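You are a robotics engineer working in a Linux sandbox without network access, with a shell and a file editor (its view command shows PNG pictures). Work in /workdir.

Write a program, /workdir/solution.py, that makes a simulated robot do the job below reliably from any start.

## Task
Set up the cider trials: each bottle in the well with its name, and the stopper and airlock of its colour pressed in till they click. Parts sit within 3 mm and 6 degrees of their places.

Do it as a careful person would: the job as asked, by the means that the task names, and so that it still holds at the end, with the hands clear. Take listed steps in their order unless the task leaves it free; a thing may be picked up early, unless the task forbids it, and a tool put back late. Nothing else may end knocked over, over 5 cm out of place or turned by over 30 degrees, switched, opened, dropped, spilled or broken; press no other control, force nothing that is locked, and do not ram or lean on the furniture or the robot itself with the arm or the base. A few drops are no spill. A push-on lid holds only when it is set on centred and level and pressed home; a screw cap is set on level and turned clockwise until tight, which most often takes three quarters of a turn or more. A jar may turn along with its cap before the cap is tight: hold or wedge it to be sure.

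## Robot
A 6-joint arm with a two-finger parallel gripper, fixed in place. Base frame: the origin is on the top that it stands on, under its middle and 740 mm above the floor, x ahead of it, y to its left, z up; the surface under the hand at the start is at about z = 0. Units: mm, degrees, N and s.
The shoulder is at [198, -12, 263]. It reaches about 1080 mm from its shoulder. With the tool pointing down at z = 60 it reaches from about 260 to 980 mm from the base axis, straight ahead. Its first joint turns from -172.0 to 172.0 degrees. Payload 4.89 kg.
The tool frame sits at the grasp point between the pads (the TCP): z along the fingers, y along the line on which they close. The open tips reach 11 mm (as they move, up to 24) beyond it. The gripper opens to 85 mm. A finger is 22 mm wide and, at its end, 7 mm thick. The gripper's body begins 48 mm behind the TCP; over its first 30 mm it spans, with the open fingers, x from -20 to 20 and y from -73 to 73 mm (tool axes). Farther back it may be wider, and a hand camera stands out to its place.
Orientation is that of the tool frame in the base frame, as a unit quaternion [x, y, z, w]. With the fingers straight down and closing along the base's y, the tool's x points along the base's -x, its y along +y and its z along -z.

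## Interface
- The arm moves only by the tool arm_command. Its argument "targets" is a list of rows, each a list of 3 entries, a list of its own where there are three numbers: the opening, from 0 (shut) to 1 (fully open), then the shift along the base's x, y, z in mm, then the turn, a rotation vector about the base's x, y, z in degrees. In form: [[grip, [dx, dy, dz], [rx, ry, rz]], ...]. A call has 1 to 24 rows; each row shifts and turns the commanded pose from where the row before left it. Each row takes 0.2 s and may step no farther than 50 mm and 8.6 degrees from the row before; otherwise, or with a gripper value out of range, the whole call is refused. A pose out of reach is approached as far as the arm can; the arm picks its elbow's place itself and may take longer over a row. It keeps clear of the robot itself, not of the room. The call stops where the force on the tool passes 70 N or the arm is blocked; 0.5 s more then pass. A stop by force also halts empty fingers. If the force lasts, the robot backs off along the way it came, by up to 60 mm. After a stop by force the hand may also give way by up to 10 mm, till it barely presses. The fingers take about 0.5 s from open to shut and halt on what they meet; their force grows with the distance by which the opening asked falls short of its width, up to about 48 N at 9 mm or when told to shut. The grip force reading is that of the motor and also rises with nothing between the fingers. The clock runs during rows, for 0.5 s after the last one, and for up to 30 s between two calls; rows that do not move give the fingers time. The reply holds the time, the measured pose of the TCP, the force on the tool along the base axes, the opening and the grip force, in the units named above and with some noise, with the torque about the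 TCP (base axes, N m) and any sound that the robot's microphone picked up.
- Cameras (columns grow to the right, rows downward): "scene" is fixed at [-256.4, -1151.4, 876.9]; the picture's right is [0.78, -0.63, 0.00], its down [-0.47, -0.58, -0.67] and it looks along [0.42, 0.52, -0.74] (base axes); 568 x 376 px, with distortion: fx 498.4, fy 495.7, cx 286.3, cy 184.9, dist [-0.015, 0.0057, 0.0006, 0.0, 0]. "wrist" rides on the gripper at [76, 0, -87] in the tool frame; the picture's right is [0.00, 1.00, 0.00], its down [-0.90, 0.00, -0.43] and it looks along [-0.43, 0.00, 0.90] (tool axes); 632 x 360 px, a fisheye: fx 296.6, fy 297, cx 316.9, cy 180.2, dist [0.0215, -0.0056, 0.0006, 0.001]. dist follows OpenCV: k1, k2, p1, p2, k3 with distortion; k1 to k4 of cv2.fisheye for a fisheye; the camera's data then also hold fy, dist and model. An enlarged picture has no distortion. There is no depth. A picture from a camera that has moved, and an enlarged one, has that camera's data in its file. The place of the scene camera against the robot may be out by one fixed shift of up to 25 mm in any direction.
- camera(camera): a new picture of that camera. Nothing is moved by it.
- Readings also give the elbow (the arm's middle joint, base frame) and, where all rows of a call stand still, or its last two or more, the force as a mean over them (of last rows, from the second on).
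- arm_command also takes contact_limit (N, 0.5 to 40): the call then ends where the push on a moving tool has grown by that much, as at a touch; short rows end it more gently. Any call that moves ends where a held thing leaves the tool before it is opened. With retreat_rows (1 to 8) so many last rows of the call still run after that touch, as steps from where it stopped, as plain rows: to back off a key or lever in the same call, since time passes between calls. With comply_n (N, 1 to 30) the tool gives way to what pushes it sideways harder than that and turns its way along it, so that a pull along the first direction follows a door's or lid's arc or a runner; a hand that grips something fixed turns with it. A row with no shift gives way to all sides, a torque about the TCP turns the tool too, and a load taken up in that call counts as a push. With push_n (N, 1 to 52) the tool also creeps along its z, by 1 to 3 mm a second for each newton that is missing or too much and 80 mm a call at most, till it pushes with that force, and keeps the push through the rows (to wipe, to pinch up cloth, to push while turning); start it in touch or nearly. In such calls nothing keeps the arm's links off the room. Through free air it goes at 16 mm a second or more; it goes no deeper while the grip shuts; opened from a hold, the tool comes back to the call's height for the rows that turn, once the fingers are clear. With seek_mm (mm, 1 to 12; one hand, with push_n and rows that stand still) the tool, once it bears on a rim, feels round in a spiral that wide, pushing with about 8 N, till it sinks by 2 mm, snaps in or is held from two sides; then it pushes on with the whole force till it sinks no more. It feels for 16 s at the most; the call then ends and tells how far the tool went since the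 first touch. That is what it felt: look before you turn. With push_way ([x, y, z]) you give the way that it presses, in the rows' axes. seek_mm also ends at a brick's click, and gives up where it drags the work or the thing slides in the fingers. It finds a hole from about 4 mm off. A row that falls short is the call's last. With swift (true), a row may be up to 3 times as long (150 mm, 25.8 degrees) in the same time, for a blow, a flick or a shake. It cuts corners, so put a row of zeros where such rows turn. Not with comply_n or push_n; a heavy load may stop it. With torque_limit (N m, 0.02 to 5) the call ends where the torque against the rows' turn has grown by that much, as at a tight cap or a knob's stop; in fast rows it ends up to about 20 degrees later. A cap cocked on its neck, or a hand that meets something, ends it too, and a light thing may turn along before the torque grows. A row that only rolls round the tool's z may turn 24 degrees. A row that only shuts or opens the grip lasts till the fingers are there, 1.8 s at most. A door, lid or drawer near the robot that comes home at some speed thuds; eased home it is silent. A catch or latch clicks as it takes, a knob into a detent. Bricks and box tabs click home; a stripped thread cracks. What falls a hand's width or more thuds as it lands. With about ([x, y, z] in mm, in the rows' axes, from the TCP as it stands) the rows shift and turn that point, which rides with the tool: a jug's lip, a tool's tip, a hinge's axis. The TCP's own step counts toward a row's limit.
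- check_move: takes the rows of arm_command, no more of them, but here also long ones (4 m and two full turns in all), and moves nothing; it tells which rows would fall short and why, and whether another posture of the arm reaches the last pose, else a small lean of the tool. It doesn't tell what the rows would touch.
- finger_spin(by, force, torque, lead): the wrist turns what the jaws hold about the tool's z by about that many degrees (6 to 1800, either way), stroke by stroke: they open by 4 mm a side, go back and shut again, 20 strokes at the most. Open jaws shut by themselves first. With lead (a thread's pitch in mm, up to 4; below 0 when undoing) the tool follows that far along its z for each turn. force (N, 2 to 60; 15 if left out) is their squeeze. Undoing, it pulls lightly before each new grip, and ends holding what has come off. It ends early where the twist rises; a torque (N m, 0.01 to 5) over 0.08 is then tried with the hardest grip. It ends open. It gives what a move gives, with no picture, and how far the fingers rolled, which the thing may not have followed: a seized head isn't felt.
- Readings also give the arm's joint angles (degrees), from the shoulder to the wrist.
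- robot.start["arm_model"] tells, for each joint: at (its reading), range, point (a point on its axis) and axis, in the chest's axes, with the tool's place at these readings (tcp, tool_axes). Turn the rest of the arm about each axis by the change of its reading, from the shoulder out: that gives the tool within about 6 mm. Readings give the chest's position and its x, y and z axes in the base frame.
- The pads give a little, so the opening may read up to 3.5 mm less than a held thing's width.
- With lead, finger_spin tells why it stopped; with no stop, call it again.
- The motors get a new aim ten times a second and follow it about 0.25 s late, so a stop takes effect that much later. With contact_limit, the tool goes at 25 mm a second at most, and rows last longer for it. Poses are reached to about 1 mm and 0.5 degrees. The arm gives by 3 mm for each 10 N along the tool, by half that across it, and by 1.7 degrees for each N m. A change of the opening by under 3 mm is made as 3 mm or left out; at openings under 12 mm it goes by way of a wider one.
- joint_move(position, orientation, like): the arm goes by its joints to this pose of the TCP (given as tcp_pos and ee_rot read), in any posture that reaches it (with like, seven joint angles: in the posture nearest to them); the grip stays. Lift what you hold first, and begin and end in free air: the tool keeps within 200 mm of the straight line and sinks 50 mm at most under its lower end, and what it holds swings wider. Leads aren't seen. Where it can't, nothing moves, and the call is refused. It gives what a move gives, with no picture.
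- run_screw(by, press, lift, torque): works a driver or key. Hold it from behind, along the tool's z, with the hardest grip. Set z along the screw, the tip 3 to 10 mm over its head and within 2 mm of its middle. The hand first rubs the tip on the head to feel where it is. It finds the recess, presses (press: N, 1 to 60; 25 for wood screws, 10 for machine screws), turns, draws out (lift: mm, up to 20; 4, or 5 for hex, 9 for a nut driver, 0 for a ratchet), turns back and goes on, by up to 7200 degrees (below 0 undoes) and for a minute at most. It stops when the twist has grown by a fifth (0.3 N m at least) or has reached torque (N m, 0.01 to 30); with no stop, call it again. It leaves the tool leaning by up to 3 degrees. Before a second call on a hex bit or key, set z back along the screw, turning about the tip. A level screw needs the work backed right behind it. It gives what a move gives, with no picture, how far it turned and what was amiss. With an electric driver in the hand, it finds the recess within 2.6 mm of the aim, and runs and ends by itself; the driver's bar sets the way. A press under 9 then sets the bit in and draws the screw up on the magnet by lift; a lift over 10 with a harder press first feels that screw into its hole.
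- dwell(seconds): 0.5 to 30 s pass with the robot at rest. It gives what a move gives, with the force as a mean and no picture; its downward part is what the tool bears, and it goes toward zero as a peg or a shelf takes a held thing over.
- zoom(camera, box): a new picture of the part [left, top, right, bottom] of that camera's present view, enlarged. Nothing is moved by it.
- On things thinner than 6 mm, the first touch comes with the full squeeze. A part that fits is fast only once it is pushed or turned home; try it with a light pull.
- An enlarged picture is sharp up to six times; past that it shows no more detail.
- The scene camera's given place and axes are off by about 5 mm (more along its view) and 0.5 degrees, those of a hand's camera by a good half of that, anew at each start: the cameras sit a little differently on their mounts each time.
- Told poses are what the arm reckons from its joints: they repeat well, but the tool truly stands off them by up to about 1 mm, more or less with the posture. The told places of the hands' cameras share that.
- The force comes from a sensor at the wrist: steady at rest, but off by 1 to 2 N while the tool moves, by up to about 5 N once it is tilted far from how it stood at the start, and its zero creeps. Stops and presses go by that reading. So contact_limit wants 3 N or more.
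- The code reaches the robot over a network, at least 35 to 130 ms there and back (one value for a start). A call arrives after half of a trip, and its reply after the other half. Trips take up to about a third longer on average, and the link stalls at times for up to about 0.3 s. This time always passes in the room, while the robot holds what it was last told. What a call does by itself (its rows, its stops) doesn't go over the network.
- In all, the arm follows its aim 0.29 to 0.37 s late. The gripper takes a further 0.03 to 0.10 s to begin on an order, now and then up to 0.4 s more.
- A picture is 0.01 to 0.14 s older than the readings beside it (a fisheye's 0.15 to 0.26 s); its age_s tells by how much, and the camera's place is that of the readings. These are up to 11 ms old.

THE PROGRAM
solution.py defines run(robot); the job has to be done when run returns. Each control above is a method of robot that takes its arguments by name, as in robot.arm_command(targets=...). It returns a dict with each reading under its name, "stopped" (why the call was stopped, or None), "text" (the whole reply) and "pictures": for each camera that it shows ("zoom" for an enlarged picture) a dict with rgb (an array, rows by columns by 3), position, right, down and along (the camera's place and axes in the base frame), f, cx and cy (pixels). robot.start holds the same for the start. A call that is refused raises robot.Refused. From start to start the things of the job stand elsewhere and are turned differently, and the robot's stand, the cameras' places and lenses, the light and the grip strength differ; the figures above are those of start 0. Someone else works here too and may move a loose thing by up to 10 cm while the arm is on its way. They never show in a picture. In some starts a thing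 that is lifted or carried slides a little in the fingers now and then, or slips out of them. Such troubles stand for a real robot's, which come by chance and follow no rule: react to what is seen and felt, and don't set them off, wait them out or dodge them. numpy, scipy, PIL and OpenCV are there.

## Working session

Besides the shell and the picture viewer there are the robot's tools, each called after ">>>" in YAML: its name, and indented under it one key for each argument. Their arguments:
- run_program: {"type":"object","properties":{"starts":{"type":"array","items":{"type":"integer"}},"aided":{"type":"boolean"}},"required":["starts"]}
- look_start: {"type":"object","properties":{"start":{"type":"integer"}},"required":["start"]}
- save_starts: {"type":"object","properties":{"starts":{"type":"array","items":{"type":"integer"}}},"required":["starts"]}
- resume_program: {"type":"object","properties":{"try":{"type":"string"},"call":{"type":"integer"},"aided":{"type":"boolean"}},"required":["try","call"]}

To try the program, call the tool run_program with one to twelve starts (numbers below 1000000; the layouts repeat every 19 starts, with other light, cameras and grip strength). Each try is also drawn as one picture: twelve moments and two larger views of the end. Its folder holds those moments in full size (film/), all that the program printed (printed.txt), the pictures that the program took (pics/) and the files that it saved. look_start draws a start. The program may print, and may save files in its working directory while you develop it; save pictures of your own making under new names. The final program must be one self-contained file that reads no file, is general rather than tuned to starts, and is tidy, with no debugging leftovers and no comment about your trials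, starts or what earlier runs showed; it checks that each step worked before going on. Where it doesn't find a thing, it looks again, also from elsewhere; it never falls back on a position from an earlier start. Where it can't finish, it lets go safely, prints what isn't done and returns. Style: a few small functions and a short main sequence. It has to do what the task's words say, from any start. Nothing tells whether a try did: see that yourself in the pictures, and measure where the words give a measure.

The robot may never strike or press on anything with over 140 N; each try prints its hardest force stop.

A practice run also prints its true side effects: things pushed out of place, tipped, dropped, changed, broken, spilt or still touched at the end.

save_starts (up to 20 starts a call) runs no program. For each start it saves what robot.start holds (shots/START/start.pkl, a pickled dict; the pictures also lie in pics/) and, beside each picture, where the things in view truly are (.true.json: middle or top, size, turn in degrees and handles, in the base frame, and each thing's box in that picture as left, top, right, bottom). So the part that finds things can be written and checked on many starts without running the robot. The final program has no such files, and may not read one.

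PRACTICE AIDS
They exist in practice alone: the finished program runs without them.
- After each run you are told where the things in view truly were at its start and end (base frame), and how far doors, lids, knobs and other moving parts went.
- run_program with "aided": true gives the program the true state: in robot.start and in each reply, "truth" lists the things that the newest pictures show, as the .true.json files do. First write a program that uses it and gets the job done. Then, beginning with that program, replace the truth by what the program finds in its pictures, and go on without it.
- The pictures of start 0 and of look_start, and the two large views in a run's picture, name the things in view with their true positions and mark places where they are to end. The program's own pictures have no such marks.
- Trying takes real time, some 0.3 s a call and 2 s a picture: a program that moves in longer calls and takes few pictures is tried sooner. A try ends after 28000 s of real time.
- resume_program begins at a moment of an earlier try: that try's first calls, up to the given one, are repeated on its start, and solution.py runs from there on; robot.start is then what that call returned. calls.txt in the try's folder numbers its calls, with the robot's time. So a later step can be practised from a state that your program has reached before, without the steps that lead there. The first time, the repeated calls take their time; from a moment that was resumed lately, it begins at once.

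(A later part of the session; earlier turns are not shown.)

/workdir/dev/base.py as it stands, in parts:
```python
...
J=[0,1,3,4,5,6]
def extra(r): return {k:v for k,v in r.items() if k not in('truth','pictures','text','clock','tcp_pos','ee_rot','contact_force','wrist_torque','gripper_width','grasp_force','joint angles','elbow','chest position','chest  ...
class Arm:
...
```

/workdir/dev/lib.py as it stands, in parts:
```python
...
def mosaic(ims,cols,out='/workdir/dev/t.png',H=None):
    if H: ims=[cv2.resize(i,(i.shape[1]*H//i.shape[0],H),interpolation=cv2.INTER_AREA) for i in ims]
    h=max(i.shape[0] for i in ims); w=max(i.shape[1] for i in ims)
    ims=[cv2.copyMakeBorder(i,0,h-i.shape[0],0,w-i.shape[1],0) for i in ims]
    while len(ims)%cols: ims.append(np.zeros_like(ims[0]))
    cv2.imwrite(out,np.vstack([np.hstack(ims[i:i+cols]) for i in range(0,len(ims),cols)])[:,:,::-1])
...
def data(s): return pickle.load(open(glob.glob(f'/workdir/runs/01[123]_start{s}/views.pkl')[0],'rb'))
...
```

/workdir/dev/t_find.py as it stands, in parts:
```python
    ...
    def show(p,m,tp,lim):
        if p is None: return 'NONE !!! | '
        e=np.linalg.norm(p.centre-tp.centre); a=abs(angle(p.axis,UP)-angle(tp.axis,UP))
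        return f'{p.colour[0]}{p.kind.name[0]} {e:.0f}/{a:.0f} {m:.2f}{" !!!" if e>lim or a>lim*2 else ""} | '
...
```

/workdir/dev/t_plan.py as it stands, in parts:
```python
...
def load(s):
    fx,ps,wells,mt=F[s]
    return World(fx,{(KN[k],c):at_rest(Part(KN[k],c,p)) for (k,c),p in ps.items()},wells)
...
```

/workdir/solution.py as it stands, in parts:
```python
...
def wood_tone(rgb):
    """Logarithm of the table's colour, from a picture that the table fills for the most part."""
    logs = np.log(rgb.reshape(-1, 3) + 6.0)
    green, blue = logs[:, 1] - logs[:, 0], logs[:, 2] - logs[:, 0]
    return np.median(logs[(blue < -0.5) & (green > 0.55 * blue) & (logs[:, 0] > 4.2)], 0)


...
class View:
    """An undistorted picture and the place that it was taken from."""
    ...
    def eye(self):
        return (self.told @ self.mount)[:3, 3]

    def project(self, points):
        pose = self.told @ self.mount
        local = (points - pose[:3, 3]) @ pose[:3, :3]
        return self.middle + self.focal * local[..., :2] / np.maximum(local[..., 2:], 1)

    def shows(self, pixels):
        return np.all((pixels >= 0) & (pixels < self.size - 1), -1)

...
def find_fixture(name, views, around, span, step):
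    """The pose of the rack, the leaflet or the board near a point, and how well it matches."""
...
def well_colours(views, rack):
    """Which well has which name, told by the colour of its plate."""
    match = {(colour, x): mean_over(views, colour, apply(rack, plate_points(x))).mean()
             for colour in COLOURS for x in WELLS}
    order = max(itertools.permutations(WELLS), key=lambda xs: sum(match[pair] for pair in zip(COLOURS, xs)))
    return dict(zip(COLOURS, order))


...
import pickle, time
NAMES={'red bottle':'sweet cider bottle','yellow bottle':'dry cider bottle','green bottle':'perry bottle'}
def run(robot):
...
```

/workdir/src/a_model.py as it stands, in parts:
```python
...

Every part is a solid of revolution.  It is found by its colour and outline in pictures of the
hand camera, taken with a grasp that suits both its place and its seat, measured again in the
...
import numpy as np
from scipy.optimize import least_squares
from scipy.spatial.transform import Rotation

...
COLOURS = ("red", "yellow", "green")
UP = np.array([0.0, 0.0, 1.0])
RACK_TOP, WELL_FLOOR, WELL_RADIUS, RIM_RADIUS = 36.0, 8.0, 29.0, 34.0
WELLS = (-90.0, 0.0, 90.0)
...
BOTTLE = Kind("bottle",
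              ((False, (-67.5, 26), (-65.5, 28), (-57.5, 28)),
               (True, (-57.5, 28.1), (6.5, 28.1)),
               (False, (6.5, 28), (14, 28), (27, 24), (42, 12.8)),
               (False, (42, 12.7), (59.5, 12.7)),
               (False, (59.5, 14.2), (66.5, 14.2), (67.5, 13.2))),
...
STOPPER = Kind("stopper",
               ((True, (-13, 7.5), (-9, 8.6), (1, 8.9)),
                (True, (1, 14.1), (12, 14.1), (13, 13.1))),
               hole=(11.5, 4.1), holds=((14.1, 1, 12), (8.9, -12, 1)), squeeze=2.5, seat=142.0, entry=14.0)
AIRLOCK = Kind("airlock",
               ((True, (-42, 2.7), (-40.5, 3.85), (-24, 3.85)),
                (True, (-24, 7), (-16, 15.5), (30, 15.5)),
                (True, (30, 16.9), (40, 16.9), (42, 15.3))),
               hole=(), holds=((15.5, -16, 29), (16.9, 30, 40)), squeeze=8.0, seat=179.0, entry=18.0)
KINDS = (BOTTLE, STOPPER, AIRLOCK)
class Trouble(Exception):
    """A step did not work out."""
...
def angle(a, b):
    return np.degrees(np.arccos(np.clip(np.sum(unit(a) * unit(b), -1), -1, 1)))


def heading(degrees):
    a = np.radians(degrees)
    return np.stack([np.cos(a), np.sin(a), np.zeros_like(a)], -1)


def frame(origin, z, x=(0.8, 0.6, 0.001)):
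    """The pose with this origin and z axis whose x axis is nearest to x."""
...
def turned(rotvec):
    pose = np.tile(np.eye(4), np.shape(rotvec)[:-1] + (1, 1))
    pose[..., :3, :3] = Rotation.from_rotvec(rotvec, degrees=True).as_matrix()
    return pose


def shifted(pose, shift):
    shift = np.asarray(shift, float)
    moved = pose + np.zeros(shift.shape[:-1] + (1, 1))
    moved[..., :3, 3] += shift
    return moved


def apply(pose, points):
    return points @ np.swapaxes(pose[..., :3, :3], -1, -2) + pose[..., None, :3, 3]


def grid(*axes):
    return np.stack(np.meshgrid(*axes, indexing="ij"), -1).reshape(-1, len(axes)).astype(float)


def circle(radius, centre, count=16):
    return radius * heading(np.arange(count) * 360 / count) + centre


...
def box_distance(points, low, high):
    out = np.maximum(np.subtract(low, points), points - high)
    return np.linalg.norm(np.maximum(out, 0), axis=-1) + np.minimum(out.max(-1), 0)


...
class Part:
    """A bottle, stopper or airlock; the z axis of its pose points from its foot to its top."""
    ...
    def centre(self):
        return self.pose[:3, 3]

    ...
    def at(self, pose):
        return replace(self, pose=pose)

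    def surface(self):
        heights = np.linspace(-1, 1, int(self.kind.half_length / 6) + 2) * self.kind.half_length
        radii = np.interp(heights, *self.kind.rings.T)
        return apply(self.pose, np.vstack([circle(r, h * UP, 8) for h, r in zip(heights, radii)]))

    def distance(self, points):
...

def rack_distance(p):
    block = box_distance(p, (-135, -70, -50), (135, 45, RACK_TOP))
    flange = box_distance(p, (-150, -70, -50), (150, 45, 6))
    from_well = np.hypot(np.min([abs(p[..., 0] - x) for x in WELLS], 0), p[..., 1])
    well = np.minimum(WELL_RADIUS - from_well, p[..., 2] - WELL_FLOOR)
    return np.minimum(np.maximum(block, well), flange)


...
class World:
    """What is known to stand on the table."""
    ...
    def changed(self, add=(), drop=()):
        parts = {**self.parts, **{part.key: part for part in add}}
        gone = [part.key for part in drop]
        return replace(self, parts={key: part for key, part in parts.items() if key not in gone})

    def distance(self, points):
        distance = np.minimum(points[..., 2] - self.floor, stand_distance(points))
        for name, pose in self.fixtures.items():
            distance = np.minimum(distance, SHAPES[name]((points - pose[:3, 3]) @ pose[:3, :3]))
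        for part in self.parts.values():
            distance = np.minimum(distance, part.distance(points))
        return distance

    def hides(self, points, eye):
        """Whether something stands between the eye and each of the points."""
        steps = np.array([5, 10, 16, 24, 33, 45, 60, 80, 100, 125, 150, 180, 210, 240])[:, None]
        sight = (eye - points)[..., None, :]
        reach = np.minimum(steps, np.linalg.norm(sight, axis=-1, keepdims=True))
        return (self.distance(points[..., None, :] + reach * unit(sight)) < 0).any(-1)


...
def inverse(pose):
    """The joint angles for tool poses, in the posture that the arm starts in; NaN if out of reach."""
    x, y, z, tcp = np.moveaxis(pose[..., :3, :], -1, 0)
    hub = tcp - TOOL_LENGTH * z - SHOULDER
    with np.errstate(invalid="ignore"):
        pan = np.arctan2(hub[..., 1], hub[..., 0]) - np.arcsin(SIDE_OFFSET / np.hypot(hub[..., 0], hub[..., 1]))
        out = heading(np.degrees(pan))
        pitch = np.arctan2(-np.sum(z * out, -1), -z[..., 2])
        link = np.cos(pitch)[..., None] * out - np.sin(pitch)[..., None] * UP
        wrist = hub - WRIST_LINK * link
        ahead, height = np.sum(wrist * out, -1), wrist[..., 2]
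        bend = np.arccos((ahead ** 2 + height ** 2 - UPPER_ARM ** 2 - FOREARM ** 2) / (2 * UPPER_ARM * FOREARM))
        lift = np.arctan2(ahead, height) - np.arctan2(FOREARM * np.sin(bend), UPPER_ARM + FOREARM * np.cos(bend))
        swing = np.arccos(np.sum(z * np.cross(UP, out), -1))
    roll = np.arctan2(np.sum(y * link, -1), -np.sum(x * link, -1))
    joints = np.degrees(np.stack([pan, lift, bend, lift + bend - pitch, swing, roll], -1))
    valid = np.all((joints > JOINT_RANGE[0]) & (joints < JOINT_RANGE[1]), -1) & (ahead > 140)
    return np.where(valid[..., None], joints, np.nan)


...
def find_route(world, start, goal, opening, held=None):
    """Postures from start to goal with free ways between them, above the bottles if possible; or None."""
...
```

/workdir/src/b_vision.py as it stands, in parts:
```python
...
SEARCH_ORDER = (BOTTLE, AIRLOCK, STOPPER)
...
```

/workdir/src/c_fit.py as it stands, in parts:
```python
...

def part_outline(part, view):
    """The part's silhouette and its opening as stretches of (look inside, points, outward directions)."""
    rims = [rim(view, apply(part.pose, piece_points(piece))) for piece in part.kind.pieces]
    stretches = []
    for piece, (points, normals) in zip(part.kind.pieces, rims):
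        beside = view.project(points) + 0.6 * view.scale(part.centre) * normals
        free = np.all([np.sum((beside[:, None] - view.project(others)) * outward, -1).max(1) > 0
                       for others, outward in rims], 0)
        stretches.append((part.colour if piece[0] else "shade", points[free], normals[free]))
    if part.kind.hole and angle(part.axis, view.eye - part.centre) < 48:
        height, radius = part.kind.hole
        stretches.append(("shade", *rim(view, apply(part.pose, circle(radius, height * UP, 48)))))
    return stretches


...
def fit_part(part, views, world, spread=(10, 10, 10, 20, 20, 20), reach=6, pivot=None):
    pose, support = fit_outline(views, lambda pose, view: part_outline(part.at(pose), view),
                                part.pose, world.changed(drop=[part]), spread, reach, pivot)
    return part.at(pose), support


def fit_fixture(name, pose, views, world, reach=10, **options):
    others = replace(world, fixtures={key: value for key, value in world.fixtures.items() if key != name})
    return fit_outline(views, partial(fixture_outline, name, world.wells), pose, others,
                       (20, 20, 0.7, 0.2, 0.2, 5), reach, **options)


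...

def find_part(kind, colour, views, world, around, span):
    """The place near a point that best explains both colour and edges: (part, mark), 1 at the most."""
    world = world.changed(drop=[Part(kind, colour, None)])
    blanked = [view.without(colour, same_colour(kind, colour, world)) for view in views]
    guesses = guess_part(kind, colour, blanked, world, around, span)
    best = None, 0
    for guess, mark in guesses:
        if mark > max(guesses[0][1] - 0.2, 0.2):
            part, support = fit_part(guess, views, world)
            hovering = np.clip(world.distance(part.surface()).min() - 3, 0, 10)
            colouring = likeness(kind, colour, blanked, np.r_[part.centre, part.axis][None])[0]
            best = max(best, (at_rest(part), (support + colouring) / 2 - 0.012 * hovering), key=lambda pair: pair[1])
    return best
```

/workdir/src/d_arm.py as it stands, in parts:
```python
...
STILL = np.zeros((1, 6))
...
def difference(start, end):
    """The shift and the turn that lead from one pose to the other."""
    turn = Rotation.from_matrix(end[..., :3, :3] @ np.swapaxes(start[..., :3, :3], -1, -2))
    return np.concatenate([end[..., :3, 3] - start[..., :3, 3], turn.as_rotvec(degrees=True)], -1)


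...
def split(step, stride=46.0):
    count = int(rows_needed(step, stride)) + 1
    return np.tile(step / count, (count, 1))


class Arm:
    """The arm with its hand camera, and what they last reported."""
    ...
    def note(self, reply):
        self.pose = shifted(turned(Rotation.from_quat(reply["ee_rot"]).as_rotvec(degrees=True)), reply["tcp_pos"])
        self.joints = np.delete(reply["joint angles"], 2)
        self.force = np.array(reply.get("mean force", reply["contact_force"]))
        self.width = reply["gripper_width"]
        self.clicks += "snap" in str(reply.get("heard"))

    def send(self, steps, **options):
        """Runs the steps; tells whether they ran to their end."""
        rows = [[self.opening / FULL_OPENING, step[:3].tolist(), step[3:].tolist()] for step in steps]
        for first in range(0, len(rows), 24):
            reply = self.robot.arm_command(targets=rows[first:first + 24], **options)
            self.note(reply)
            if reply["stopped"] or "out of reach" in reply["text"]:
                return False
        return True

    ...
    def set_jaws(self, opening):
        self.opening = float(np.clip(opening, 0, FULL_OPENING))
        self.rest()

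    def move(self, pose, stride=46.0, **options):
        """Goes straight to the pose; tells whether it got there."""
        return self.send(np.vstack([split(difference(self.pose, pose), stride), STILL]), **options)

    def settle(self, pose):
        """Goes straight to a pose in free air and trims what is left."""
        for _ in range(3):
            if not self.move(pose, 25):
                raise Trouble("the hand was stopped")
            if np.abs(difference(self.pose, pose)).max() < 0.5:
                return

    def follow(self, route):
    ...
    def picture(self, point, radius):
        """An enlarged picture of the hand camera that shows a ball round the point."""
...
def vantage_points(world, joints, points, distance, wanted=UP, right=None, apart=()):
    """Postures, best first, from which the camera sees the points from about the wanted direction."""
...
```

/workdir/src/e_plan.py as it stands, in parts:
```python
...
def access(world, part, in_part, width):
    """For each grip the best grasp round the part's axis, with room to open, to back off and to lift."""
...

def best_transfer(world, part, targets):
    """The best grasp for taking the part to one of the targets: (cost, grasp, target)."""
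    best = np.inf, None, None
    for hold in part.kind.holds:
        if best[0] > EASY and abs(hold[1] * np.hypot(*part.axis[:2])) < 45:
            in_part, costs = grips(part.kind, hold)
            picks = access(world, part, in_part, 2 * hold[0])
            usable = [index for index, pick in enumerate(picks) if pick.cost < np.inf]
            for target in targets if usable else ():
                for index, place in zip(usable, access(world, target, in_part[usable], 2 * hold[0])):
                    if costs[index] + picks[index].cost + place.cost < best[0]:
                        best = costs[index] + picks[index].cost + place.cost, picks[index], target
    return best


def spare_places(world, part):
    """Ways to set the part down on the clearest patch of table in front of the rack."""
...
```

View /workdir/dev/t.png

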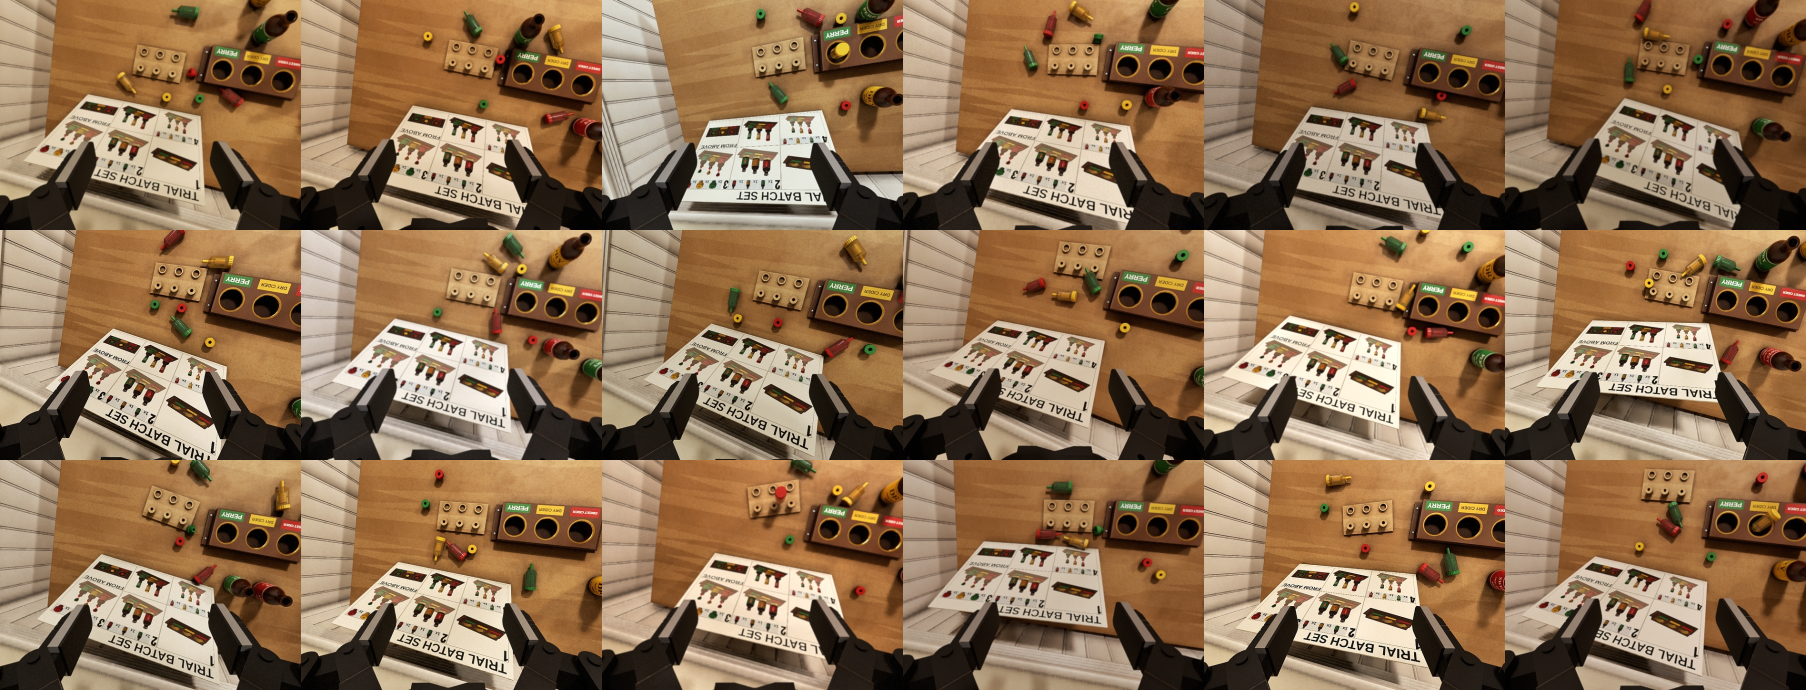

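```bash
cd /workdir && cat > dev/t_jar.py <<'EOF'
from t_plan import *
for s in S:
    D=data(s); W=load(s); R=W.fixtures['rack']; L=W.fixtures['leaflet']
    for n,t in D['truth'].items():
        if not any(k in n for k in ('bottle','stopper','airlock','leaflet')):
            c=np.array(t['centre']); d=min(np.linalg.norm((p.centre-c)[:2]) for p in W.parts.values())
            print(s,n,c,t['size'],'rack',apply(np.linalg.inv(R),c[None])[0].round(),'leaf',apply(np.linalg.inv(L),c[None])[0].round(),'nearest part',round(d))
mosaic([data(s)['survey'][0]['rgb'][100:] for s in S],6,H=250)
EOF
cd dev && cd .. && PYTHONPATH=$PYTHONPATH:dev python3 dev/t_jar.py
```

```text
0 demerara jar [ 485. -110.   63.] [86.0, 86.0, 125.0] rack [-439.  331.   61.] leaf [-759.  182.   66.] nearest part 395
1 demerara jar [585. -60.  63.] [86.0, 86.0, 125.0] rack [-441.  331.   62.] leaf [-665.  176.   64.] nearest part 259
1 raisins jar [575.  60.  63.] [86.0, 86.0, 125.0] rack [-561.  321.   62.] leaf [-785.  169.   64.] nearest part 357
2 demerara jar [535.  40.  63.] [86.0, 86.0, 125.0] rack [-441.  329.   63.] leaf [-793.  147.   69.] nearest part 309
2 raisins jar [525. 160.  63.] [86.0, 86.0, 125.0] rack [-561.  319.   62.] leaf [-913.  135.   69.] nearest part 405
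3 demerara jar [421. 265.  63.] [86.0, 86.0, 125.0] rack [-439.  331.   63.] leaf [-689.  163.   64.] nearest part 299
4 demerara jar [585. -60.  63.] [86.0, 86.0, 125.0] rack [-440.  328.   63.] leaf [-683.  198.   65.] nearest part 335
4 raisins jar [575.  60.  63.] [86.0, 86.0, 125.0] rack [-560.  318.   63.] leaf [-803.  196.   65.] nearest part 413
5 demerara jar [635. -10.  63.] [86.0, 86.0, 125.0] rack [-440.  331.   63.] leaf [-632.  101.   62.] nearest part 389
6 demerara jar [ 535. -160.   63.] [86.0, 86.0, 125.0] rack [-440.  328.   59.] leaf [-693.  113.   62.] nearest part 271
6 raisins jar [525. -40.  63.] [86.0, 86.0, 125.0] rack [-560.  318.   59.] leaf [-813.   99.   62.] nearest part 385
7 demerara jar [ 485. -110.   63.] [86.0, 86.0, 125.0] rack [-440.  332.   65.] leaf [-760.  170.   66.] nearest part 319
7 raisins jar [475.  10.  63.] [86.0, 86.0, 125.0] rack [-560.  322.   66.] leaf [-880.  157.   67.] nearest part 421
8 demerara jar [ 635. -110.   63.] [86.0, 86.0, 125.0] rack [-441.  330.   60.] leaf [-724.  171.   65.] nearest part 293
9 demerara jar [ 485. -160.   63.] [86.0, 86.0, 125.0] rack [-439.  330.   63.] leaf [-752.  227.   62.] nearest part 315
9 raisins jar [475. -40.  63.] [86.0, 86.0, 125.0] rack [-559.  320.   62.] leaf [-872.  226.   63.] nearest part 402
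10 demerara jar [535.  40.  63.] [86.0, 86.0, 125.0] rack [-439.  332.   62.] leaf [-793.  183.   66.] nearest part 341
10 raisins jar [525. 160.  63.] [86.0, 86.0, 125.0] rack [-559.  322.   62.] leaf [-912.  169.   66.] nearest part 421
13 demerara jar [585. -10.  63.] [86.0, 86.0, 125.0] rack [-442.  330.   62.] leaf [-741.  101.   63.] nearest part 412
14 demerara jar [385. 230.  63.] [86.0, 86.0, 125.0] rack [-438.  330.   60.] leaf [-720.  127.   57.] nearest part 268
14 raisins jar [293. 308.  63.] [86.0, 86.0, 125.0] rack [-558.  321.   60.] leaf [-840.  113.   57.] nearest part 352
15 demerara jar [635. -10.  63.] [86.0, 86.0, 125.0] rack [-440.  330.   62.] leaf [-679.  201.   65.] nearest part 345
16 demerara jar [385. 301.  63.] [86.0, 86.0, 125.0] rack [-440.  332.   62.] leaf [-803.  264.   69.] nearest part 267
17 demerara jar [456. 300.  63.] [86.0, 86.0, 125.0] rack [-437.  329.   59.] leaf [-748.  208.   63.] nearest part 208
17 raisins jar [364. 378.  63.] [86.0, 86.0, 125.0] rack [-557.  319.   59.] leaf [-869.  206.   63.] nearest part 270
18 demerara jar [350. 336.  63.] [86.0, 86.0, 125.0] rack [-440.  332.   60.] leaf [-772.  108.   64.] nearest part 310
```

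View /workdir/dev/t.png

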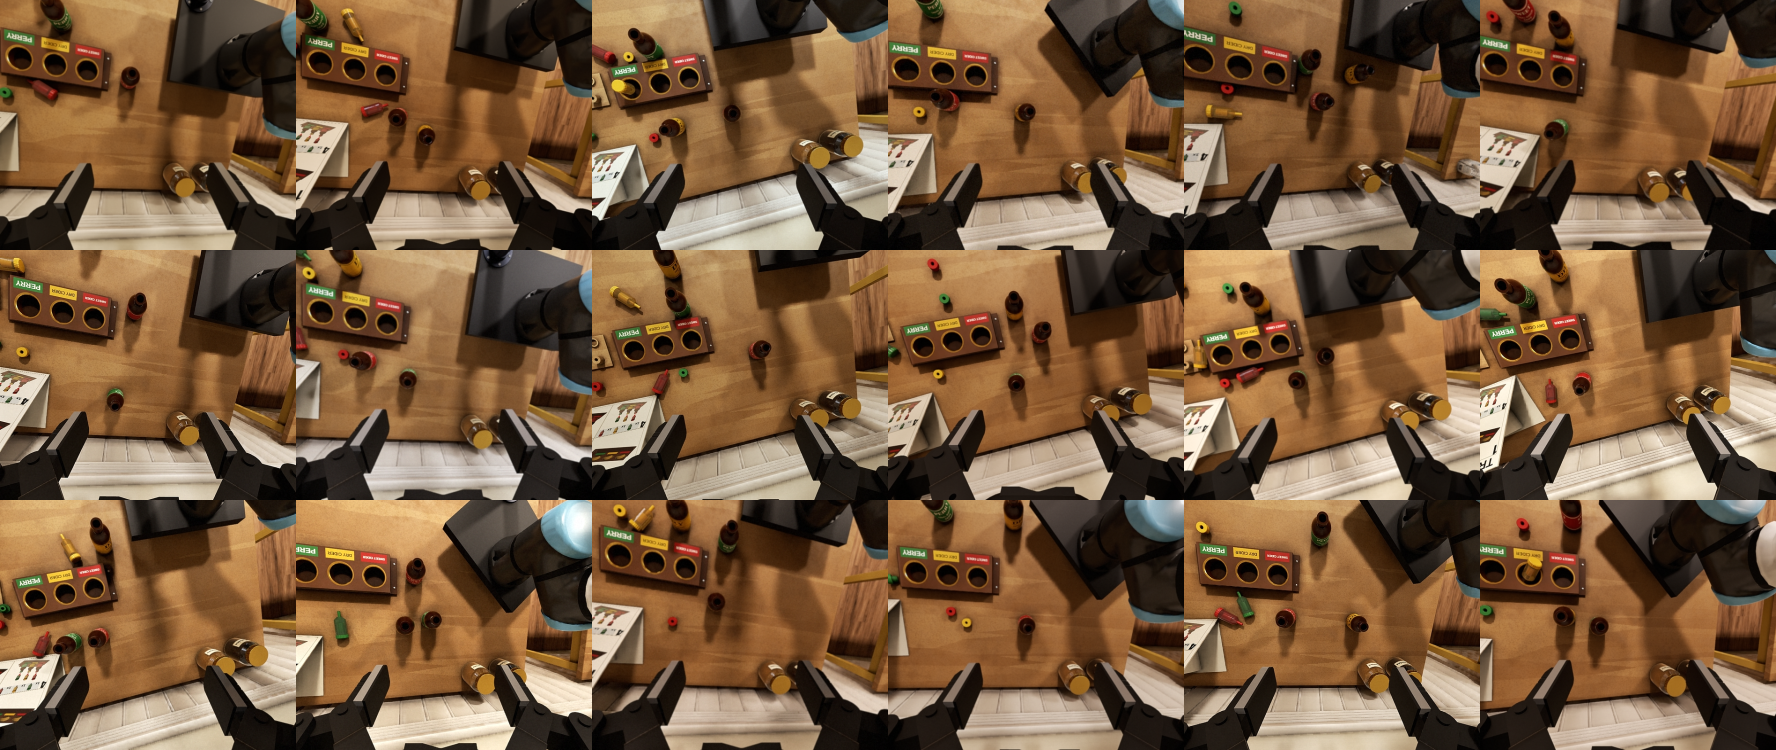

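```bash
cd /workdir && python3 - <<'EOF'
s=open('src/a_model.py').read()
s=s.replace('''def rack_distance(p):
    block''','''def rack_distance(p):
    """The rack is screwed to the table, so the corner where the jars are kept goes with it."""
    jars = box_distance(p, (-900, 280, -50), (-385, 450, 130))
    block''')
s=s.replace("return np.minimum(np.maximum(block, well), flange)","return np.minimum.reduce([np.maximum(block, well), flange, jars])")
s=s.replace("from scipy.optimize import least_squares\n","")
open('src/a_model.py','w').write(s)
s=open('src/d_arm.py').read()
s=s.replace("        self.width = reply[\"gripper_width\"]\n","        self.width, self.grip = reply[\"gripper_width\"], reply[\"grasp_force\"]\n")
s=s.replace("> 24)]","> 26)]")
open('src/d_arm.py','w').write(s)
EOF
cat > src/f_look.py <<'EOF'


# ---------------------------------------------------------------- keeping track of the table

SURVEY = ((-280, 0.2), (-130, -0.35), (20, 0.2), (170, -0.35), (320, 0.2))      # place along the rack, lean
RACK_LOOKS = (((0.45, 0), 90), ((0, -0.45), 180), ((-0.45, 0), 270), ((0, 0.2), 0))     # lean, turn
MOUNT_SPREAD = (3, 3, 4, 0.5, 0.5, 0.5)
SURE = {BOTTLE: 0.42, STOPPER: 0.55, AIRLOCK: 0.5}      # least mark of a part that is seen from near by


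class Bench:
    """The arm, and what it knows of the table."""

    def __init__(self, robot):
        self.arm, self.world = Arm(robot), World({}, {}, {})
        self.wood, self.mount, self.surveys = None, np.eye(4), 0
        self.held = None        # the part in the fingers, in the tool's frame
        self.done = set()

    def note(self, part):
        self.world = self.world.changed(add=[part])
        return part

    def loose_parts(self):
        return [part for key, part in self.world.parts.items() if key not in self.done]

    def in_hand(self):
        return self.held.at(self.arm.pose @ self.held.pose)

    def go(self, postures):
        """Goes to the first of the postures to which there is a free way."""
        for joints in postures[:6]:
            route = find_route(self.world, self.arm.joints, joints, self.arm.width, self.held)
            if route is not None:
                return self.arm.follow(route)
        raise Trouble("there is no free way for the arm")

    def view(self, point, radius):
        return View(self.arm.picture(point, radius), self.wood, self.mount)

    def face(self, points, distance, unhidden=(), **wishes):
        self.go(vantage_points(self.world.changed(drop=unhidden), self.arm.joints, points, distance, **wishes))


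def sweep(bench):
    """Wide pictures along the table, each time from other directions."""
    rack, pictures, turn = bench.world.fixtures["rack"], [], bench.surveys
    for x, lean in SURVEY:
        spot = apply(rack, np.array([[x, 0, 40.0]]))
        wanted = rack[:3, :3] @ (-x / 1500 + (0, 0.25, -0.25)[turn % 3], lean if turn % 2 == 0 else -0.15 - lean, 1)
        bench.face(spot, 560, wanted=wanted, right=-rack[:3, 0])
        pictures.append(bench.arm.picture(spot[0], 450))
    bench.surveys += 1
    bench.wood = wood_tone(np.vstack([picture["rgb"].reshape(-1, 3) for picture in pictures]))
    return [View(picture, bench.wood, bench.mount) for picture in pictures]


def measure_rack(bench, wide):
    """Measures the rack from all sides, and with it how the camera sits on its mount."""
    rack, close = bench.world.fixtures["rack"], []
    plates = apply(rack, grid(WELLS, [-30], [RACK_TOP]))
    for lean, turn in RACK_LOOKS:
        bench.face(plates, 340, wanted=rack[:3, :3] @ (*lean, 1), right=rack[:3, :3] @ heading(turn))
        close.append(bench.view(plates[1], 165))
    rack, _ = fit_fixture("rack", rack, close, bench.world, mount_spread=MOUNT_SPREAD)
    rack, support = fit_fixture("rack", rack, close + wide, bench.world, 6, mount_spread=MOUNT_SPREAD)
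    if support < 0.6:
        raise Trouble("the rack was not made out")
    bench.world.fixtures["rack"], bench.mount = rack, close[0].mount


def find_fixtures(bench, views):
    for name, span, step, reach in (("leaflet", 500, 20, 20), ("board", 420, 10, 10)):
        pose, _ = find_fixture(name, views, bench.world.fixtures["rack"][:3, 3], span, step)
        pose, support = fit_fixture(name, pose, views, bench.world, reach)
        if support > 0.25:
            bench.world.fixtures[name] = pose


def find_parts(bench, views):
    for kind, colour in itertools.product(SEARCH_ORDER, COLOURS):
        if (kind, colour) not in bench.done:
            part, mark = find_part(kind, colour, views, bench.world, bench.world.fixtures["rack"][:3, 3], 520)
            bench.world = bench.world.changed(drop=[Part(kind, colour, None)])
            if mark > SURE[kind] - 0.15:
                bench.note(part)


def survey(bench):
    """Finds everything anew that is not home yet."""
    views = sweep(bench)
    find_fixtures(bench, views)
    find_parts(bench, views)


def first_survey(bench):
    """Finds the rack with the scene camera, then it and all else with the hand camera."""
    scene = View(bench.arm.robot.camera(camera="scene")["pictures"]["scene"])
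    axis = scene.told[:3, 2]
    rack, _ = find_fixture("rack", [scene], scene.eye - axis * scene.eye[2] / axis[2], 400, 14)
    bench.world = World({"rack": rack, "leaflet": find_fixture("leaflet", [scene], rack[:3, 3], 500, 20)[0]}, {}, {})
    views = sweep(bench)
    rack, _ = find_fixture("rack", views, rack[:3, 3], 150 * bench.surveys, 12)
    bench.world = World({**bench.world.fixtures, "rack": rack}, {}, well_colours(views, rack))
    find_fixtures(bench, views)
    measure_rack(bench, views)
    find_fixtures(bench, views)
    find_parts(bench, views)


def has_moved(part, view, world):
    """Whether the picture shows the part's known place, and the part isn't there."""
    points = part.surface()
    if np.mean(view.shows(points) & ~world.changed(drop=[part]).hides(points, view.eye)) < 0.8:
        return False
    return fit_part(part, [view], world, (3, 3, 2, 4, 4, 4), 4)[1] < 0.22


def look_closely(bench, part):
    """Measures a part from two sides: (the part if it is still there, whether things round it have moved)."""
    views, eyes = [], [part.centre + part.axis] * (part.kind is BOTTLE)
    for _ in range(2):
        bench.face(part.surface()[::3], 290 + part.kind.half_length / 2, [part], apart=eyes)
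        views.append(bench.view(part.centre, part.kind.half_length + 45))
        eyes.append(views[-1].eye)
    around = bench.view(part.centre, 260)
    found, mark = find_part(part.kind, part.colour, views, bench.world, part.centre, 35)
    if mark < SURE[part.kind]:
        return None, True
    bench.note(found)
    return found, any(has_moved(other, around, bench.world) for other in bench.loose_parts() if other is not found)


def locate(bench, kind, colour):
    """The part as it lies now; the whole table is searched again if it or a neighbour has gone."""
    for attempt in range(3):
        if (kind, colour) in bench.world.parts:
            part, unsettled = look_closely(bench, bench.world.parts[kind, colour])
            if part is not None and (attempt or not unsettled):
                return part
        survey(bench)
    raise Trouble("it was not found")
EOF
cat > src/g_job.py <<'EOF'


# ---------------------------------------------------------------- handling a part

TOUCH, HARDEST_PRESS = 8.0, 56.0


def backed(tool, distance=BACK_OFF):
    return shifted(tool, -distance * tool[:3, 2])


def sight_part(bench, part, spread=(5, 5, 1)):
    """Measures a resting part from where the hand is; gives it and the share of its outline that was seen."""
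    view = bench.view(part.centre, part.kind.half_length + 30)
    lean = 0.3 if angle(part.axis, UP) < 1 else 4
    return fit_part(part, [view], bench.world, (*spread, lean, lean, lean), 7, shifted(np.eye(4), part.centre))


def pick(bench, part, grasp):
    """Checks from just before it that the part is there, takes it and lifts it."""
    arm = bench.arm
    arm.set_jaws(grasp.opening)
    bench.go([inverse(backed(grasp.tool))])
    seen, support = sight_part(bench, part)
    if support < 0.4 or np.linalg.norm(seen.centre - part.centre) > 7:
        raise Trouble("it is no longer where it was")
    tool = bench.note(seen).pose @ np.linalg.inv(part.pose) @ grasp.tool
    arm.settle(backed(tool))
    arm.move(tool, contact_limit=TOUCH)
    short = np.linalg.norm(difference(arm.pose, tool)[:3])
    held = seen.at(np.linalg.inv(arm.pose) @ seen.pose)
    if short < 3:
        arm.set_jaws(grasp.width - part.kind.squeeze)
    if short >= 3 or abs(arm.width - grasp.width) > 4.5 or arm.grip < 3:
        arm.set_jaws(grasp.opening)
        arm.move(backed(tool), 20)
        raise Trouble("the fingers didn't get hold of it")
    held.pose[1, 3] = 0
    bench.held, bench.world = held, bench.world.changed(drop=[part])
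    if not arm.move(shifted(arm.pose, (part.kind.entry + HOVER) * UP), 15):
        raise Trouble("it didn't come up with the hand")


def measure_held(bench, view):
    """Finds how the part sits in the fingers; it may have slid and swung between the pads."""
    def fit(shift, swing, spread):
        start = tool @ shifted(turned((0, swing, 0)), shift) @ bench.held.pose
        return fit_part(bench.held.at(start), [view], bench.world, spread, 6, tool @ shifted(np.eye(4), (0, 0, 12)))

    tool = bench.arm.pose
    part, support = fit((0, 0, 0), 0, (2, 0.5, 2, 1, 4, 1))
    if support < 0.6:
        tries = [fit((x, 0, z), swing, (5, 0.5, 5, 1, 12, 1)) for x, z, swing in grid((-6, 0, 6), (0, 7), (-15, 0, 15))]
        part, support = max([(part, support + 0.05), *tries], key=lambda pair: pair[1])
    if support < 0.35:
        raise Trouble("it isn't seen in the fingers")
    bench.held = part.at(np.linalg.inv(tool) @ part.pose)


def measure_seat(bench, view, target):
    """The target, shifted to where the picture shows the well, the bottle's mouth or the stopper."""
    world = bench.world.changed(add=[bench.in_hand()])
    if target.kind is BOTTLE:
        before = world.fixtures["rack"]
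        after, support = fit_fixture("rack", before, [view], world, 5, spread=(2, 2, 0.5, 0.1, 0.1, 0.2))
    else:
        seat = world.parts[KINDS[KINDS.index(target.kind) - 1], target.colour]
        before = seat.pose
        after, support = fit_outline([view], partial(part_outline, seat), before, world.changed(drop=[seat]),
                                     (2, 2, 0.5, 0.4, 0.4, 0.1), 5)
    shift = apply(after @ np.linalg.inv(before), target.centre[None])[0] - target.centre
    return target.at(shifted(target.pose, shift * (1, 1, 0))) if support > 0.35 else target


def hover(bench, target):
    """Brings the held part over the target; gives the grasp with which it is to be let go there."""
    grasp = access(bench.world, target, np.linalg.inv(bench.held.pose)[None], bench.arm.width)[0]
    if grasp.cost == np.inf:
        raise Trouble("there is no room for the hand there")
    bench.go([inverse(shifted(grasp.tool, (target.kind.entry + HOVER) * UP))])
    return grasp


def tool_for(bench, target):
    """The tool's pose, turned as little as may be, that puts the held part at the target."""
    return frame(target.centre, target.axis, bench.in_hand().pose[:3, 0]) @ np.linalg.inv(bench.held.pose)


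def aim(bench, target):
    """Lines the held part up with its seat by one picture of both; gives the tool's pose at the seat."""
    part = bench.in_hand()
    view = bench.view(part.centre - (target.kind.half_length + 5) * UP, {BOTTLE: 170, STOPPER: 48, AIRLOCK: 75}[part.kind])
    measure_held(bench, view)
    tool = tool_for(bench, measure_seat(bench, view, target))
    bench.arm.settle(shifted(tool, (target.kind.entry + HOVER) * UP))
    return tool


def enter(arm, tool):
    """Lowers the part into its seat, feeling round if it meets the rim; tells whether it went in."""
    arm.move(shifted(tool, -3 * UP), contact_limit=TOUCH)
    if arm.pose[2, 3] - tool[2, 3] > 5.5:
        arm.send(np.repeat(STILL, 3, 0), push_n=14, seek_mm=5, push_way=[0, 0, -1])
    return arm.pose[2, 3] - tool[2, 3] < 5.5


def press(arm):
    """Pushes down step by step till there is a click or the force is high, then eases off."""
    clicks, start, rest, steps = arm.clicks, arm.pose[2, 3], arm.force[2], 0
    while arm.clicks == clicks and steps < 12 and arm.force[2] - rest < HARDEST_PRESS - TOUCH:
        steps += 1
        if not arm.send(np.array([[0, 0, -2.0, 0, 0, 0]])):
            return
    arm.send(split(np.array([0, 0, 2.0 * steps - (start - arm.pose[2, 3]) + 1, 0, 0, 0]), 6))


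def release(bench, opening):
    """Opens the fingers and draws them back the way they point."""
    arm, part = bench.arm, bench.in_hand()
    arm.set_jaws(opening)
    bench.held = None
    arm.move(backed(arm.pose), 20)
    return part


def insert(bench, home):
    """Puts the held part into its seat and presses it home."""
    arm, clicks = bench.arm, bench.arm.clicks
    for _ in range(3):
        grasp = hover(bench, home)
        tool = aim(bench, home)
        if enter(arm, tool):
            if home.kind is not BOTTLE and arm.clicks == clicks:
                arm.set_jaws(0)
                press(arm)
            release(bench, grasp.opening)
            bench.note(home)
            return home.kind is BOTTLE or arm.clicks > clicks
        arm.move(shifted(arm.pose, HOVER * UP), 15)
    raise Trouble("it doesn't go in")


def put_down(bench, target):
    grasp = hover(bench, target)
    part = bench.in_hand()
    measure_held(bench, bench.view(part.centre, part.kind.half_length + 25))
    tool = tool_for(bench, target)
    bench.arm.settle(shifted(tool, HOVER * UP))
    bench.arm.move(shifted(tool, -4 * UP), contact_limit=5)
    bench.note(release(bench, grasp.opening))


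def set_aside(bench, part):
    """Moves a part to a clear patch of the table, where it can be taken anew."""
    _, grasp, target = best_transfer(bench.world, part, spare_places(bench.world, part))
    if grasp is None:
        raise Trouble(f"the fingers can't get at the {part}")
    pick(bench, part, grasp)
    put_down(bench, target)


def let_go(bench):
    """After trouble: sets down what is still in the fingers."""
    arm = bench.arm
    if bench.held is not None and arm.grip > 3 and arm.width > 12:
        places = spare_places(bench.world, bench.held)
        in_part = np.linalg.inv(bench.held.pose)[None]
        put_down(bench, min(places, key=lambda place: access(bench.world, place, in_part, arm.width)[0].cost))
    bench.held = None


# ---------------------------------------------------------------- the job

def is_home(bench, home):
    part, support = sight_part(bench, home, (2, 2, 3))
    return support > 0.35 and np.linalg.norm(part.centre - home.centre) < 4.5


def install(bench, kind, colour):
    """One go at bringing a part home."""
    home = bench.world.home(kind, colour)
    for other in bench.loose_parts():
        if other.key != home.key and home.distance(other.surface()).min() < 3:
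            set_aside(bench, locate(bench, *other.key))
    part = locate(bench, kind, colour)
    cost, grasp, _ = best_transfer(bench.world, part, [home])
    if grasp is None:
        return set_aside(bench, part)
    pick(bench, part, grasp)
    clicked = insert(bench, home)
    if clicked and is_home(bench, home):
        bench.done.add(home.key)


def install_all(bench, kind):
    """Brings the three parts of a kind home, the farthest first; what fails is tried again after the others."""
    order = sorted(COLOURS, key=lambda colour: -np.linalg.norm(bench.world.home(kind, colour).centre))
    for colour in order * 5:
        below = KINDS[:KINDS.index(kind)]
        if (kind, colour) not in bench.done and all((other, colour) in bench.done for other in below):
            try:
                install(bench, kind, colour)
            except Trouble as trouble:
                print(f"{colour} {kind.name}: {trouble}")
                let_go(bench)


def run(robot):
    bench = Bench(robot)
    try:
        first_survey(bench)
        for kind in KINDS:
            install_all(bench, kind)
        bench.face(bench.world.fixtures["rack"][None, :3, 3], 600)
    except Trouble as trouble:
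        print(f"Stopped: {trouble}")
    for kind, colour in itertools.product(KINDS, COLOURS):
        if (kind, colour) not in bench.done:
            print(f"Not done: the {colour} {kind.name} is not home.")
EOF
python3 - <<'EOF'
s=open('/workdir/src/c_fit.py').read()
s=s.replace('''def part_outline(part, view):
    """The part's silhouette and its opening as stretches of (look inside, points, outward directions)."""
''','''def part_outline(part, pose, view):
    """The part's silhouette and its opening as stretches of (look inside, points, outward directions)."""
    part = part.at(pose)
''')
s=s.replace('''    pose, support = fit_outline(views, lambda pose, view: part_outline(part.at(pose), view),
                                part.pose, world.changed(drop=[part]), spread, reach, pivot)''','''    others = world.changed(drop=[part])
    pose, support = fit_outline(views, partial(part_outline, part), part.pose, others, spread, reach, pivot)''')
s=s.replace('''def fit_fixture(name, pose, views, world, reach=10, **options):''','''def fit_fixture(name, pose, views, world, reach=10, spread=(20, 20, 0.7, 0.2, 0.2, 5), **options):''')
s=s.replace('''pose, others,
                       (20, 20, 0.7, 0.2, 0.2, 5), reach, **options)''','''pose, others, spread, reach, **options)''')
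open('/workdir/src/c_fit.py','w').write(s)
EOF
cat > dev/trace.py <<'EOF'


# ---- development tracing (not part of the program)
import pickle as _pk, time as _tm, traceback as _tb
np.set_printoptions(precision=1,suppress=True,linewidth=200)
_NAMES={'red bottle':'sweet cider bottle','yellow bottle':'dry cider bottle','green bottle':'perry bottle'}
_truth={}; _log=open('trace.txt','w'); _fits=[]; _state={'n':0,'clock':0}
def _p(*a): print(f"[{_state['n']} {_state['clock']:.0f}s]",*a,file=_log,flush=True)
def _tr(part):
    t=_truth.get(_NAMES.get(str(part),str(part)))
    return f" err{part.centre-t['centre']} tilt{angle(part.axis,UP):.0f}/{t['tilt']}" if t else f' at{part.centre} tilt{angle(part.axis,UP):.0f}'
class _Spy:
    def __init__(s,r): s._r=r; s.start=r.start; s.Refused=r.Refused
    def __getattr__(s,k):
        def f(**kw):
            r=getattr(s._r,k)(**kw); _state['n']+=1; _state['clock']=r.get('clock',_state['clock'])
            _truth.update({t['name']:t for t in r.get('truth',[])})
            if k=='arm_command':
                o={a:b for a,b in kw.items() if a!='targets'}; small=len(kw['targets'])<=3 and max(np.abs(t[1]).max() for t in kw['targets'])<7
                if o or r['stopped'] or r.get('heard') or 'leant' in r['text'] or 'out of reach' in r['text'] or (small and np.linalg.norm(r['contact_force'])>9):
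                    _p('    cmd',o,r['tcp_pos'],'F',r['contact_force'],'w',r['gripper_width'],r['grasp_force'],r.get('heard') or '',(r['stopped'] or '')[:90].replace('the force on the tool changed by as much as was asked','TOUCH').split(';')[0], r['text'][:400] if 'seek_mm' in o or 'leant' in r['text'] or 'out of reach' in r['text'] else '')
            return r
        return f
def _wrap(name,show):
    f=globals()[name]
    def g(*a,**k):
        t=_tm.process_time()
        try: r=f(*a,**k)
        except Trouble as e: _p(name,'TROUBLE',e); raise
        _p(name,show(r,*a),f'({_tm.process_time()-t:.1f}s)' if _tm.process_time()-t>3 else ''); return r
    globals()[name]=g
def _snap(tag,view,parts=(),extra=()):
    im=view.rgb.copy()
    for st in [part_outline(p,p.pose,view) for p in parts]+list(extra):
        for _,P,_ in st:
            for u in view.project(P[view.shows(P)]): cv2.circle(im,(int(u[0]*16),int(u[1]*16)),14,(0,255,255),-1,cv2.LINE_AA,4)
    cv2.imwrite(f"v{_state['n']:03d}_{tag}.jpg",im[:,:,::-1])
_last={}
_view=Bench.view
def _v(s,*a): _last['view']=_view(s,*a); return _last['view']
Bench.view=_v
_pic=Arm.picture
def _pi(s,*a):
    p=_pic(s,*a); _last['pic']=p; return p
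Arm.picture=_pi
def _dump(tag,bench,**k):
    W=bench.world; P=lambda p:(p.kind.name,p.colour,p.pose) if isinstance(p,Part) else p
    pic=dict(_last['pic']); pic['rgb']=cv2.imencode('.png',pic['rgb'])[1]
    _pk.dump(dict(pic=pic,wood=bench.wood,mount=bench.mount,fixtures=W.fixtures,wells=W.wells,parts=[P(p) for p in W.parts.values()],held=P(bench.held),tool=bench.arm.pose,width=bench.arm.width,truth=dict(_truth),**{a:P(b) for a,b in k.items()}),open(f"d{_state['n']:03d}_{tag}.pkl",'wb'))
_mh=measure_held
def measure_held(bench,view):
    _dump('held',bench); h0=bench.held; r=None
    try: _mh(bench,view)
    finally:
        d=difference(h0.pose,bench.held.pose); sup=fit_part(bench.in_hand(),[view],bench.world,(.1,)*6,2)[1]
        _p('  held',d,f'sup{sup:.2f} w{bench.arm.width} g{bench.arm.grip}',_tr(bench.in_hand())); _snap('held',view,[bench.in_hand()])
_fp=fit_outline
def fit_outline(*a,**k):
    r=_fp(*a,**k); _last['sup']=r[1]; return r
_wrap('measure_seat',lambda r,b,v,t:f"{r.centre-t.centre} sup{_last['sup']:.2f}")
_wrap('sight_part',lambda r,b,p,*a:(_snap('sight',_last['view'],[r[0]]),_dump('sight',b,part=p),f'{p} moved{r[0].centre-p.centre} sup{r[1]:.2f}'+_tr(r[0]))[2])
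_wrap('find_part',lambda r,k,c,*a:f'{c} {k.name} {r[1]:.2f}'+(_tr(r[0]) if r[0] else ''))
_hm=has_moved
def has_moved(p,v,w):
    _last['sup']=1; r=_hm(p,v,w)
    if _last['sup']<.35: _p('  has_moved',p,r,round(_last['sup'],2),_tr(p)); _snap('around',v,[p])
    return r
def _bt(r,w,p,t):
    if r[1] is None: return f'{p} NONE'
    G=np.linalg.inv(p.pose)@r[1].tool
    return f'{p} c{r[0]:.0f} w{r[1].width:.0f}+{r[1].opening-r[1].width:.0f} phi{angle(G[:3,2],-UP)*np.sign(-G[2,0]+1e-9):.0f} tilt{angle(r[1].tool[:3,2],-UP):.0f}'+(' ASIDE' if r[2].centre[2]<70 else '')
_wrap('best_transfer',_bt)
_wrap('pick',lambda r,b,*a:f'w{b.arm.width} g{b.arm.grip} F{b.arm.force}')
_wrap('enter',lambda r,a,t:f'{r} left{(a.pose-t)[:3,3]} F{a.force}')
_wrap('insert',lambda r,*a:r); _wrap('put_down',lambda r,*a:''); _wrap('let_go',lambda r,*a:''); _wrap('survey',lambda r,*a:'')
_wrap('hover',lambda r,*a:f'c{r.cost:.0f}')
_wrap('measure_rack',lambda r,b,w:f"sup{_last['sup']:.2f} {b.world.fixtures['rack'][:3,3]} {difference(np.eye(4),b.mount)} {b.world.wells}")
_wrap('install',lambda r,b,k,c:f'{c} {k.name} done={(k,c) in b.done}\n')
_run=run
def run(robot):
    try: _run(_Spy(robot))
    except Exception: _p(_tb.format_exc()); raise
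    print('calls',_state['n'],'clock',_state['clock'],'cpu',round(_tm.process_time()))
EOF
cat > dev/mk.sh <<'EOF'
#!/bin/bash
cd /workdir
if [ "$1" = final ]; then cat src/[a-z]_*.py > solution.py; else cat src/[a-z]_*.py dev/trace.py > solution.py; fi
python3 -m py_compile solution.py && wc -l solution.py
EOF
chmod +x dev/mk.sh; dev/mk.sh
```

```text
1422 solution.py
```

>>> run_program:
  starts: [1]
  aided: true

```text
start 1: the program ran to its end; ended at 725 s after 395 calls; force stops 0; side effects: none; picture: runs/014_start1/film.png
truly, at the start (base frame, mm): sweet cider bottle middle [379.0, -359.0, 68.0], turned 102.0 degrees; dry cider bottle middle [426.0, -263.0, 68.0], turned 77.0 degrees; perry bottle middle [138.0, -613.0, 68.0], turned 138.0 degrees; red stopper middle [222.0, -668.0, 13.0], turned -153.0 degrees; red airlock middle [363.0, -436.0, 16.0], turned 116.0 degrees; yellow stopper middle [192.0, -921.0, 13.0], turned 152.0 degrees; yellow airlock middle [135.0, -511.0, 16.0], turned 34.0 degrees; green stopper middle [376.0, -686.0, 13.0], turned 79.0 degrees; green airlock middle [124.0, -786.0, 16.0], turned -135.0 degrees; airlock board middle [235.0, -765.0, 13.0], turned -90.0 degrees; leaflet middle [528.0, -727.0, 133.0], turned -88.0 degrees
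truly, at the end (base frame, mm): sweet cider bottle middle [255.0, -410.0, 76.0], turned 112.0 degrees; dry cider bottle middle [256.0, -499.0, 76.0], turned 107.0 degrees; perry bottle middle [255.0, -589.0, 76.0], turned 64.0 degrees; red stopper middle [255.0, -410.0, 142.0], turned -80.0 degrees; red airlock middle [255.0, -410.0, 180.0], turned 73.0 degrees; yellow stopper middle [256.0, -499.0, 142.0], turned 56.0 degrees; yellow airlock middle [256.0, -499.0, 179.0], turned 71.0 degrees; green stopper middle [255.0, -589.0, 142.0], turned -44.0 degrees; green airlock middle [255.0, -589.0, 179.0], turned 113.0 degrees
red airlock: it was not found
red airlock: it was not found
red airlock: it was not found
red airlock: it was not found
Not done: the red airlock is not home.
calls 395 clock 724.5 cpu 128
```

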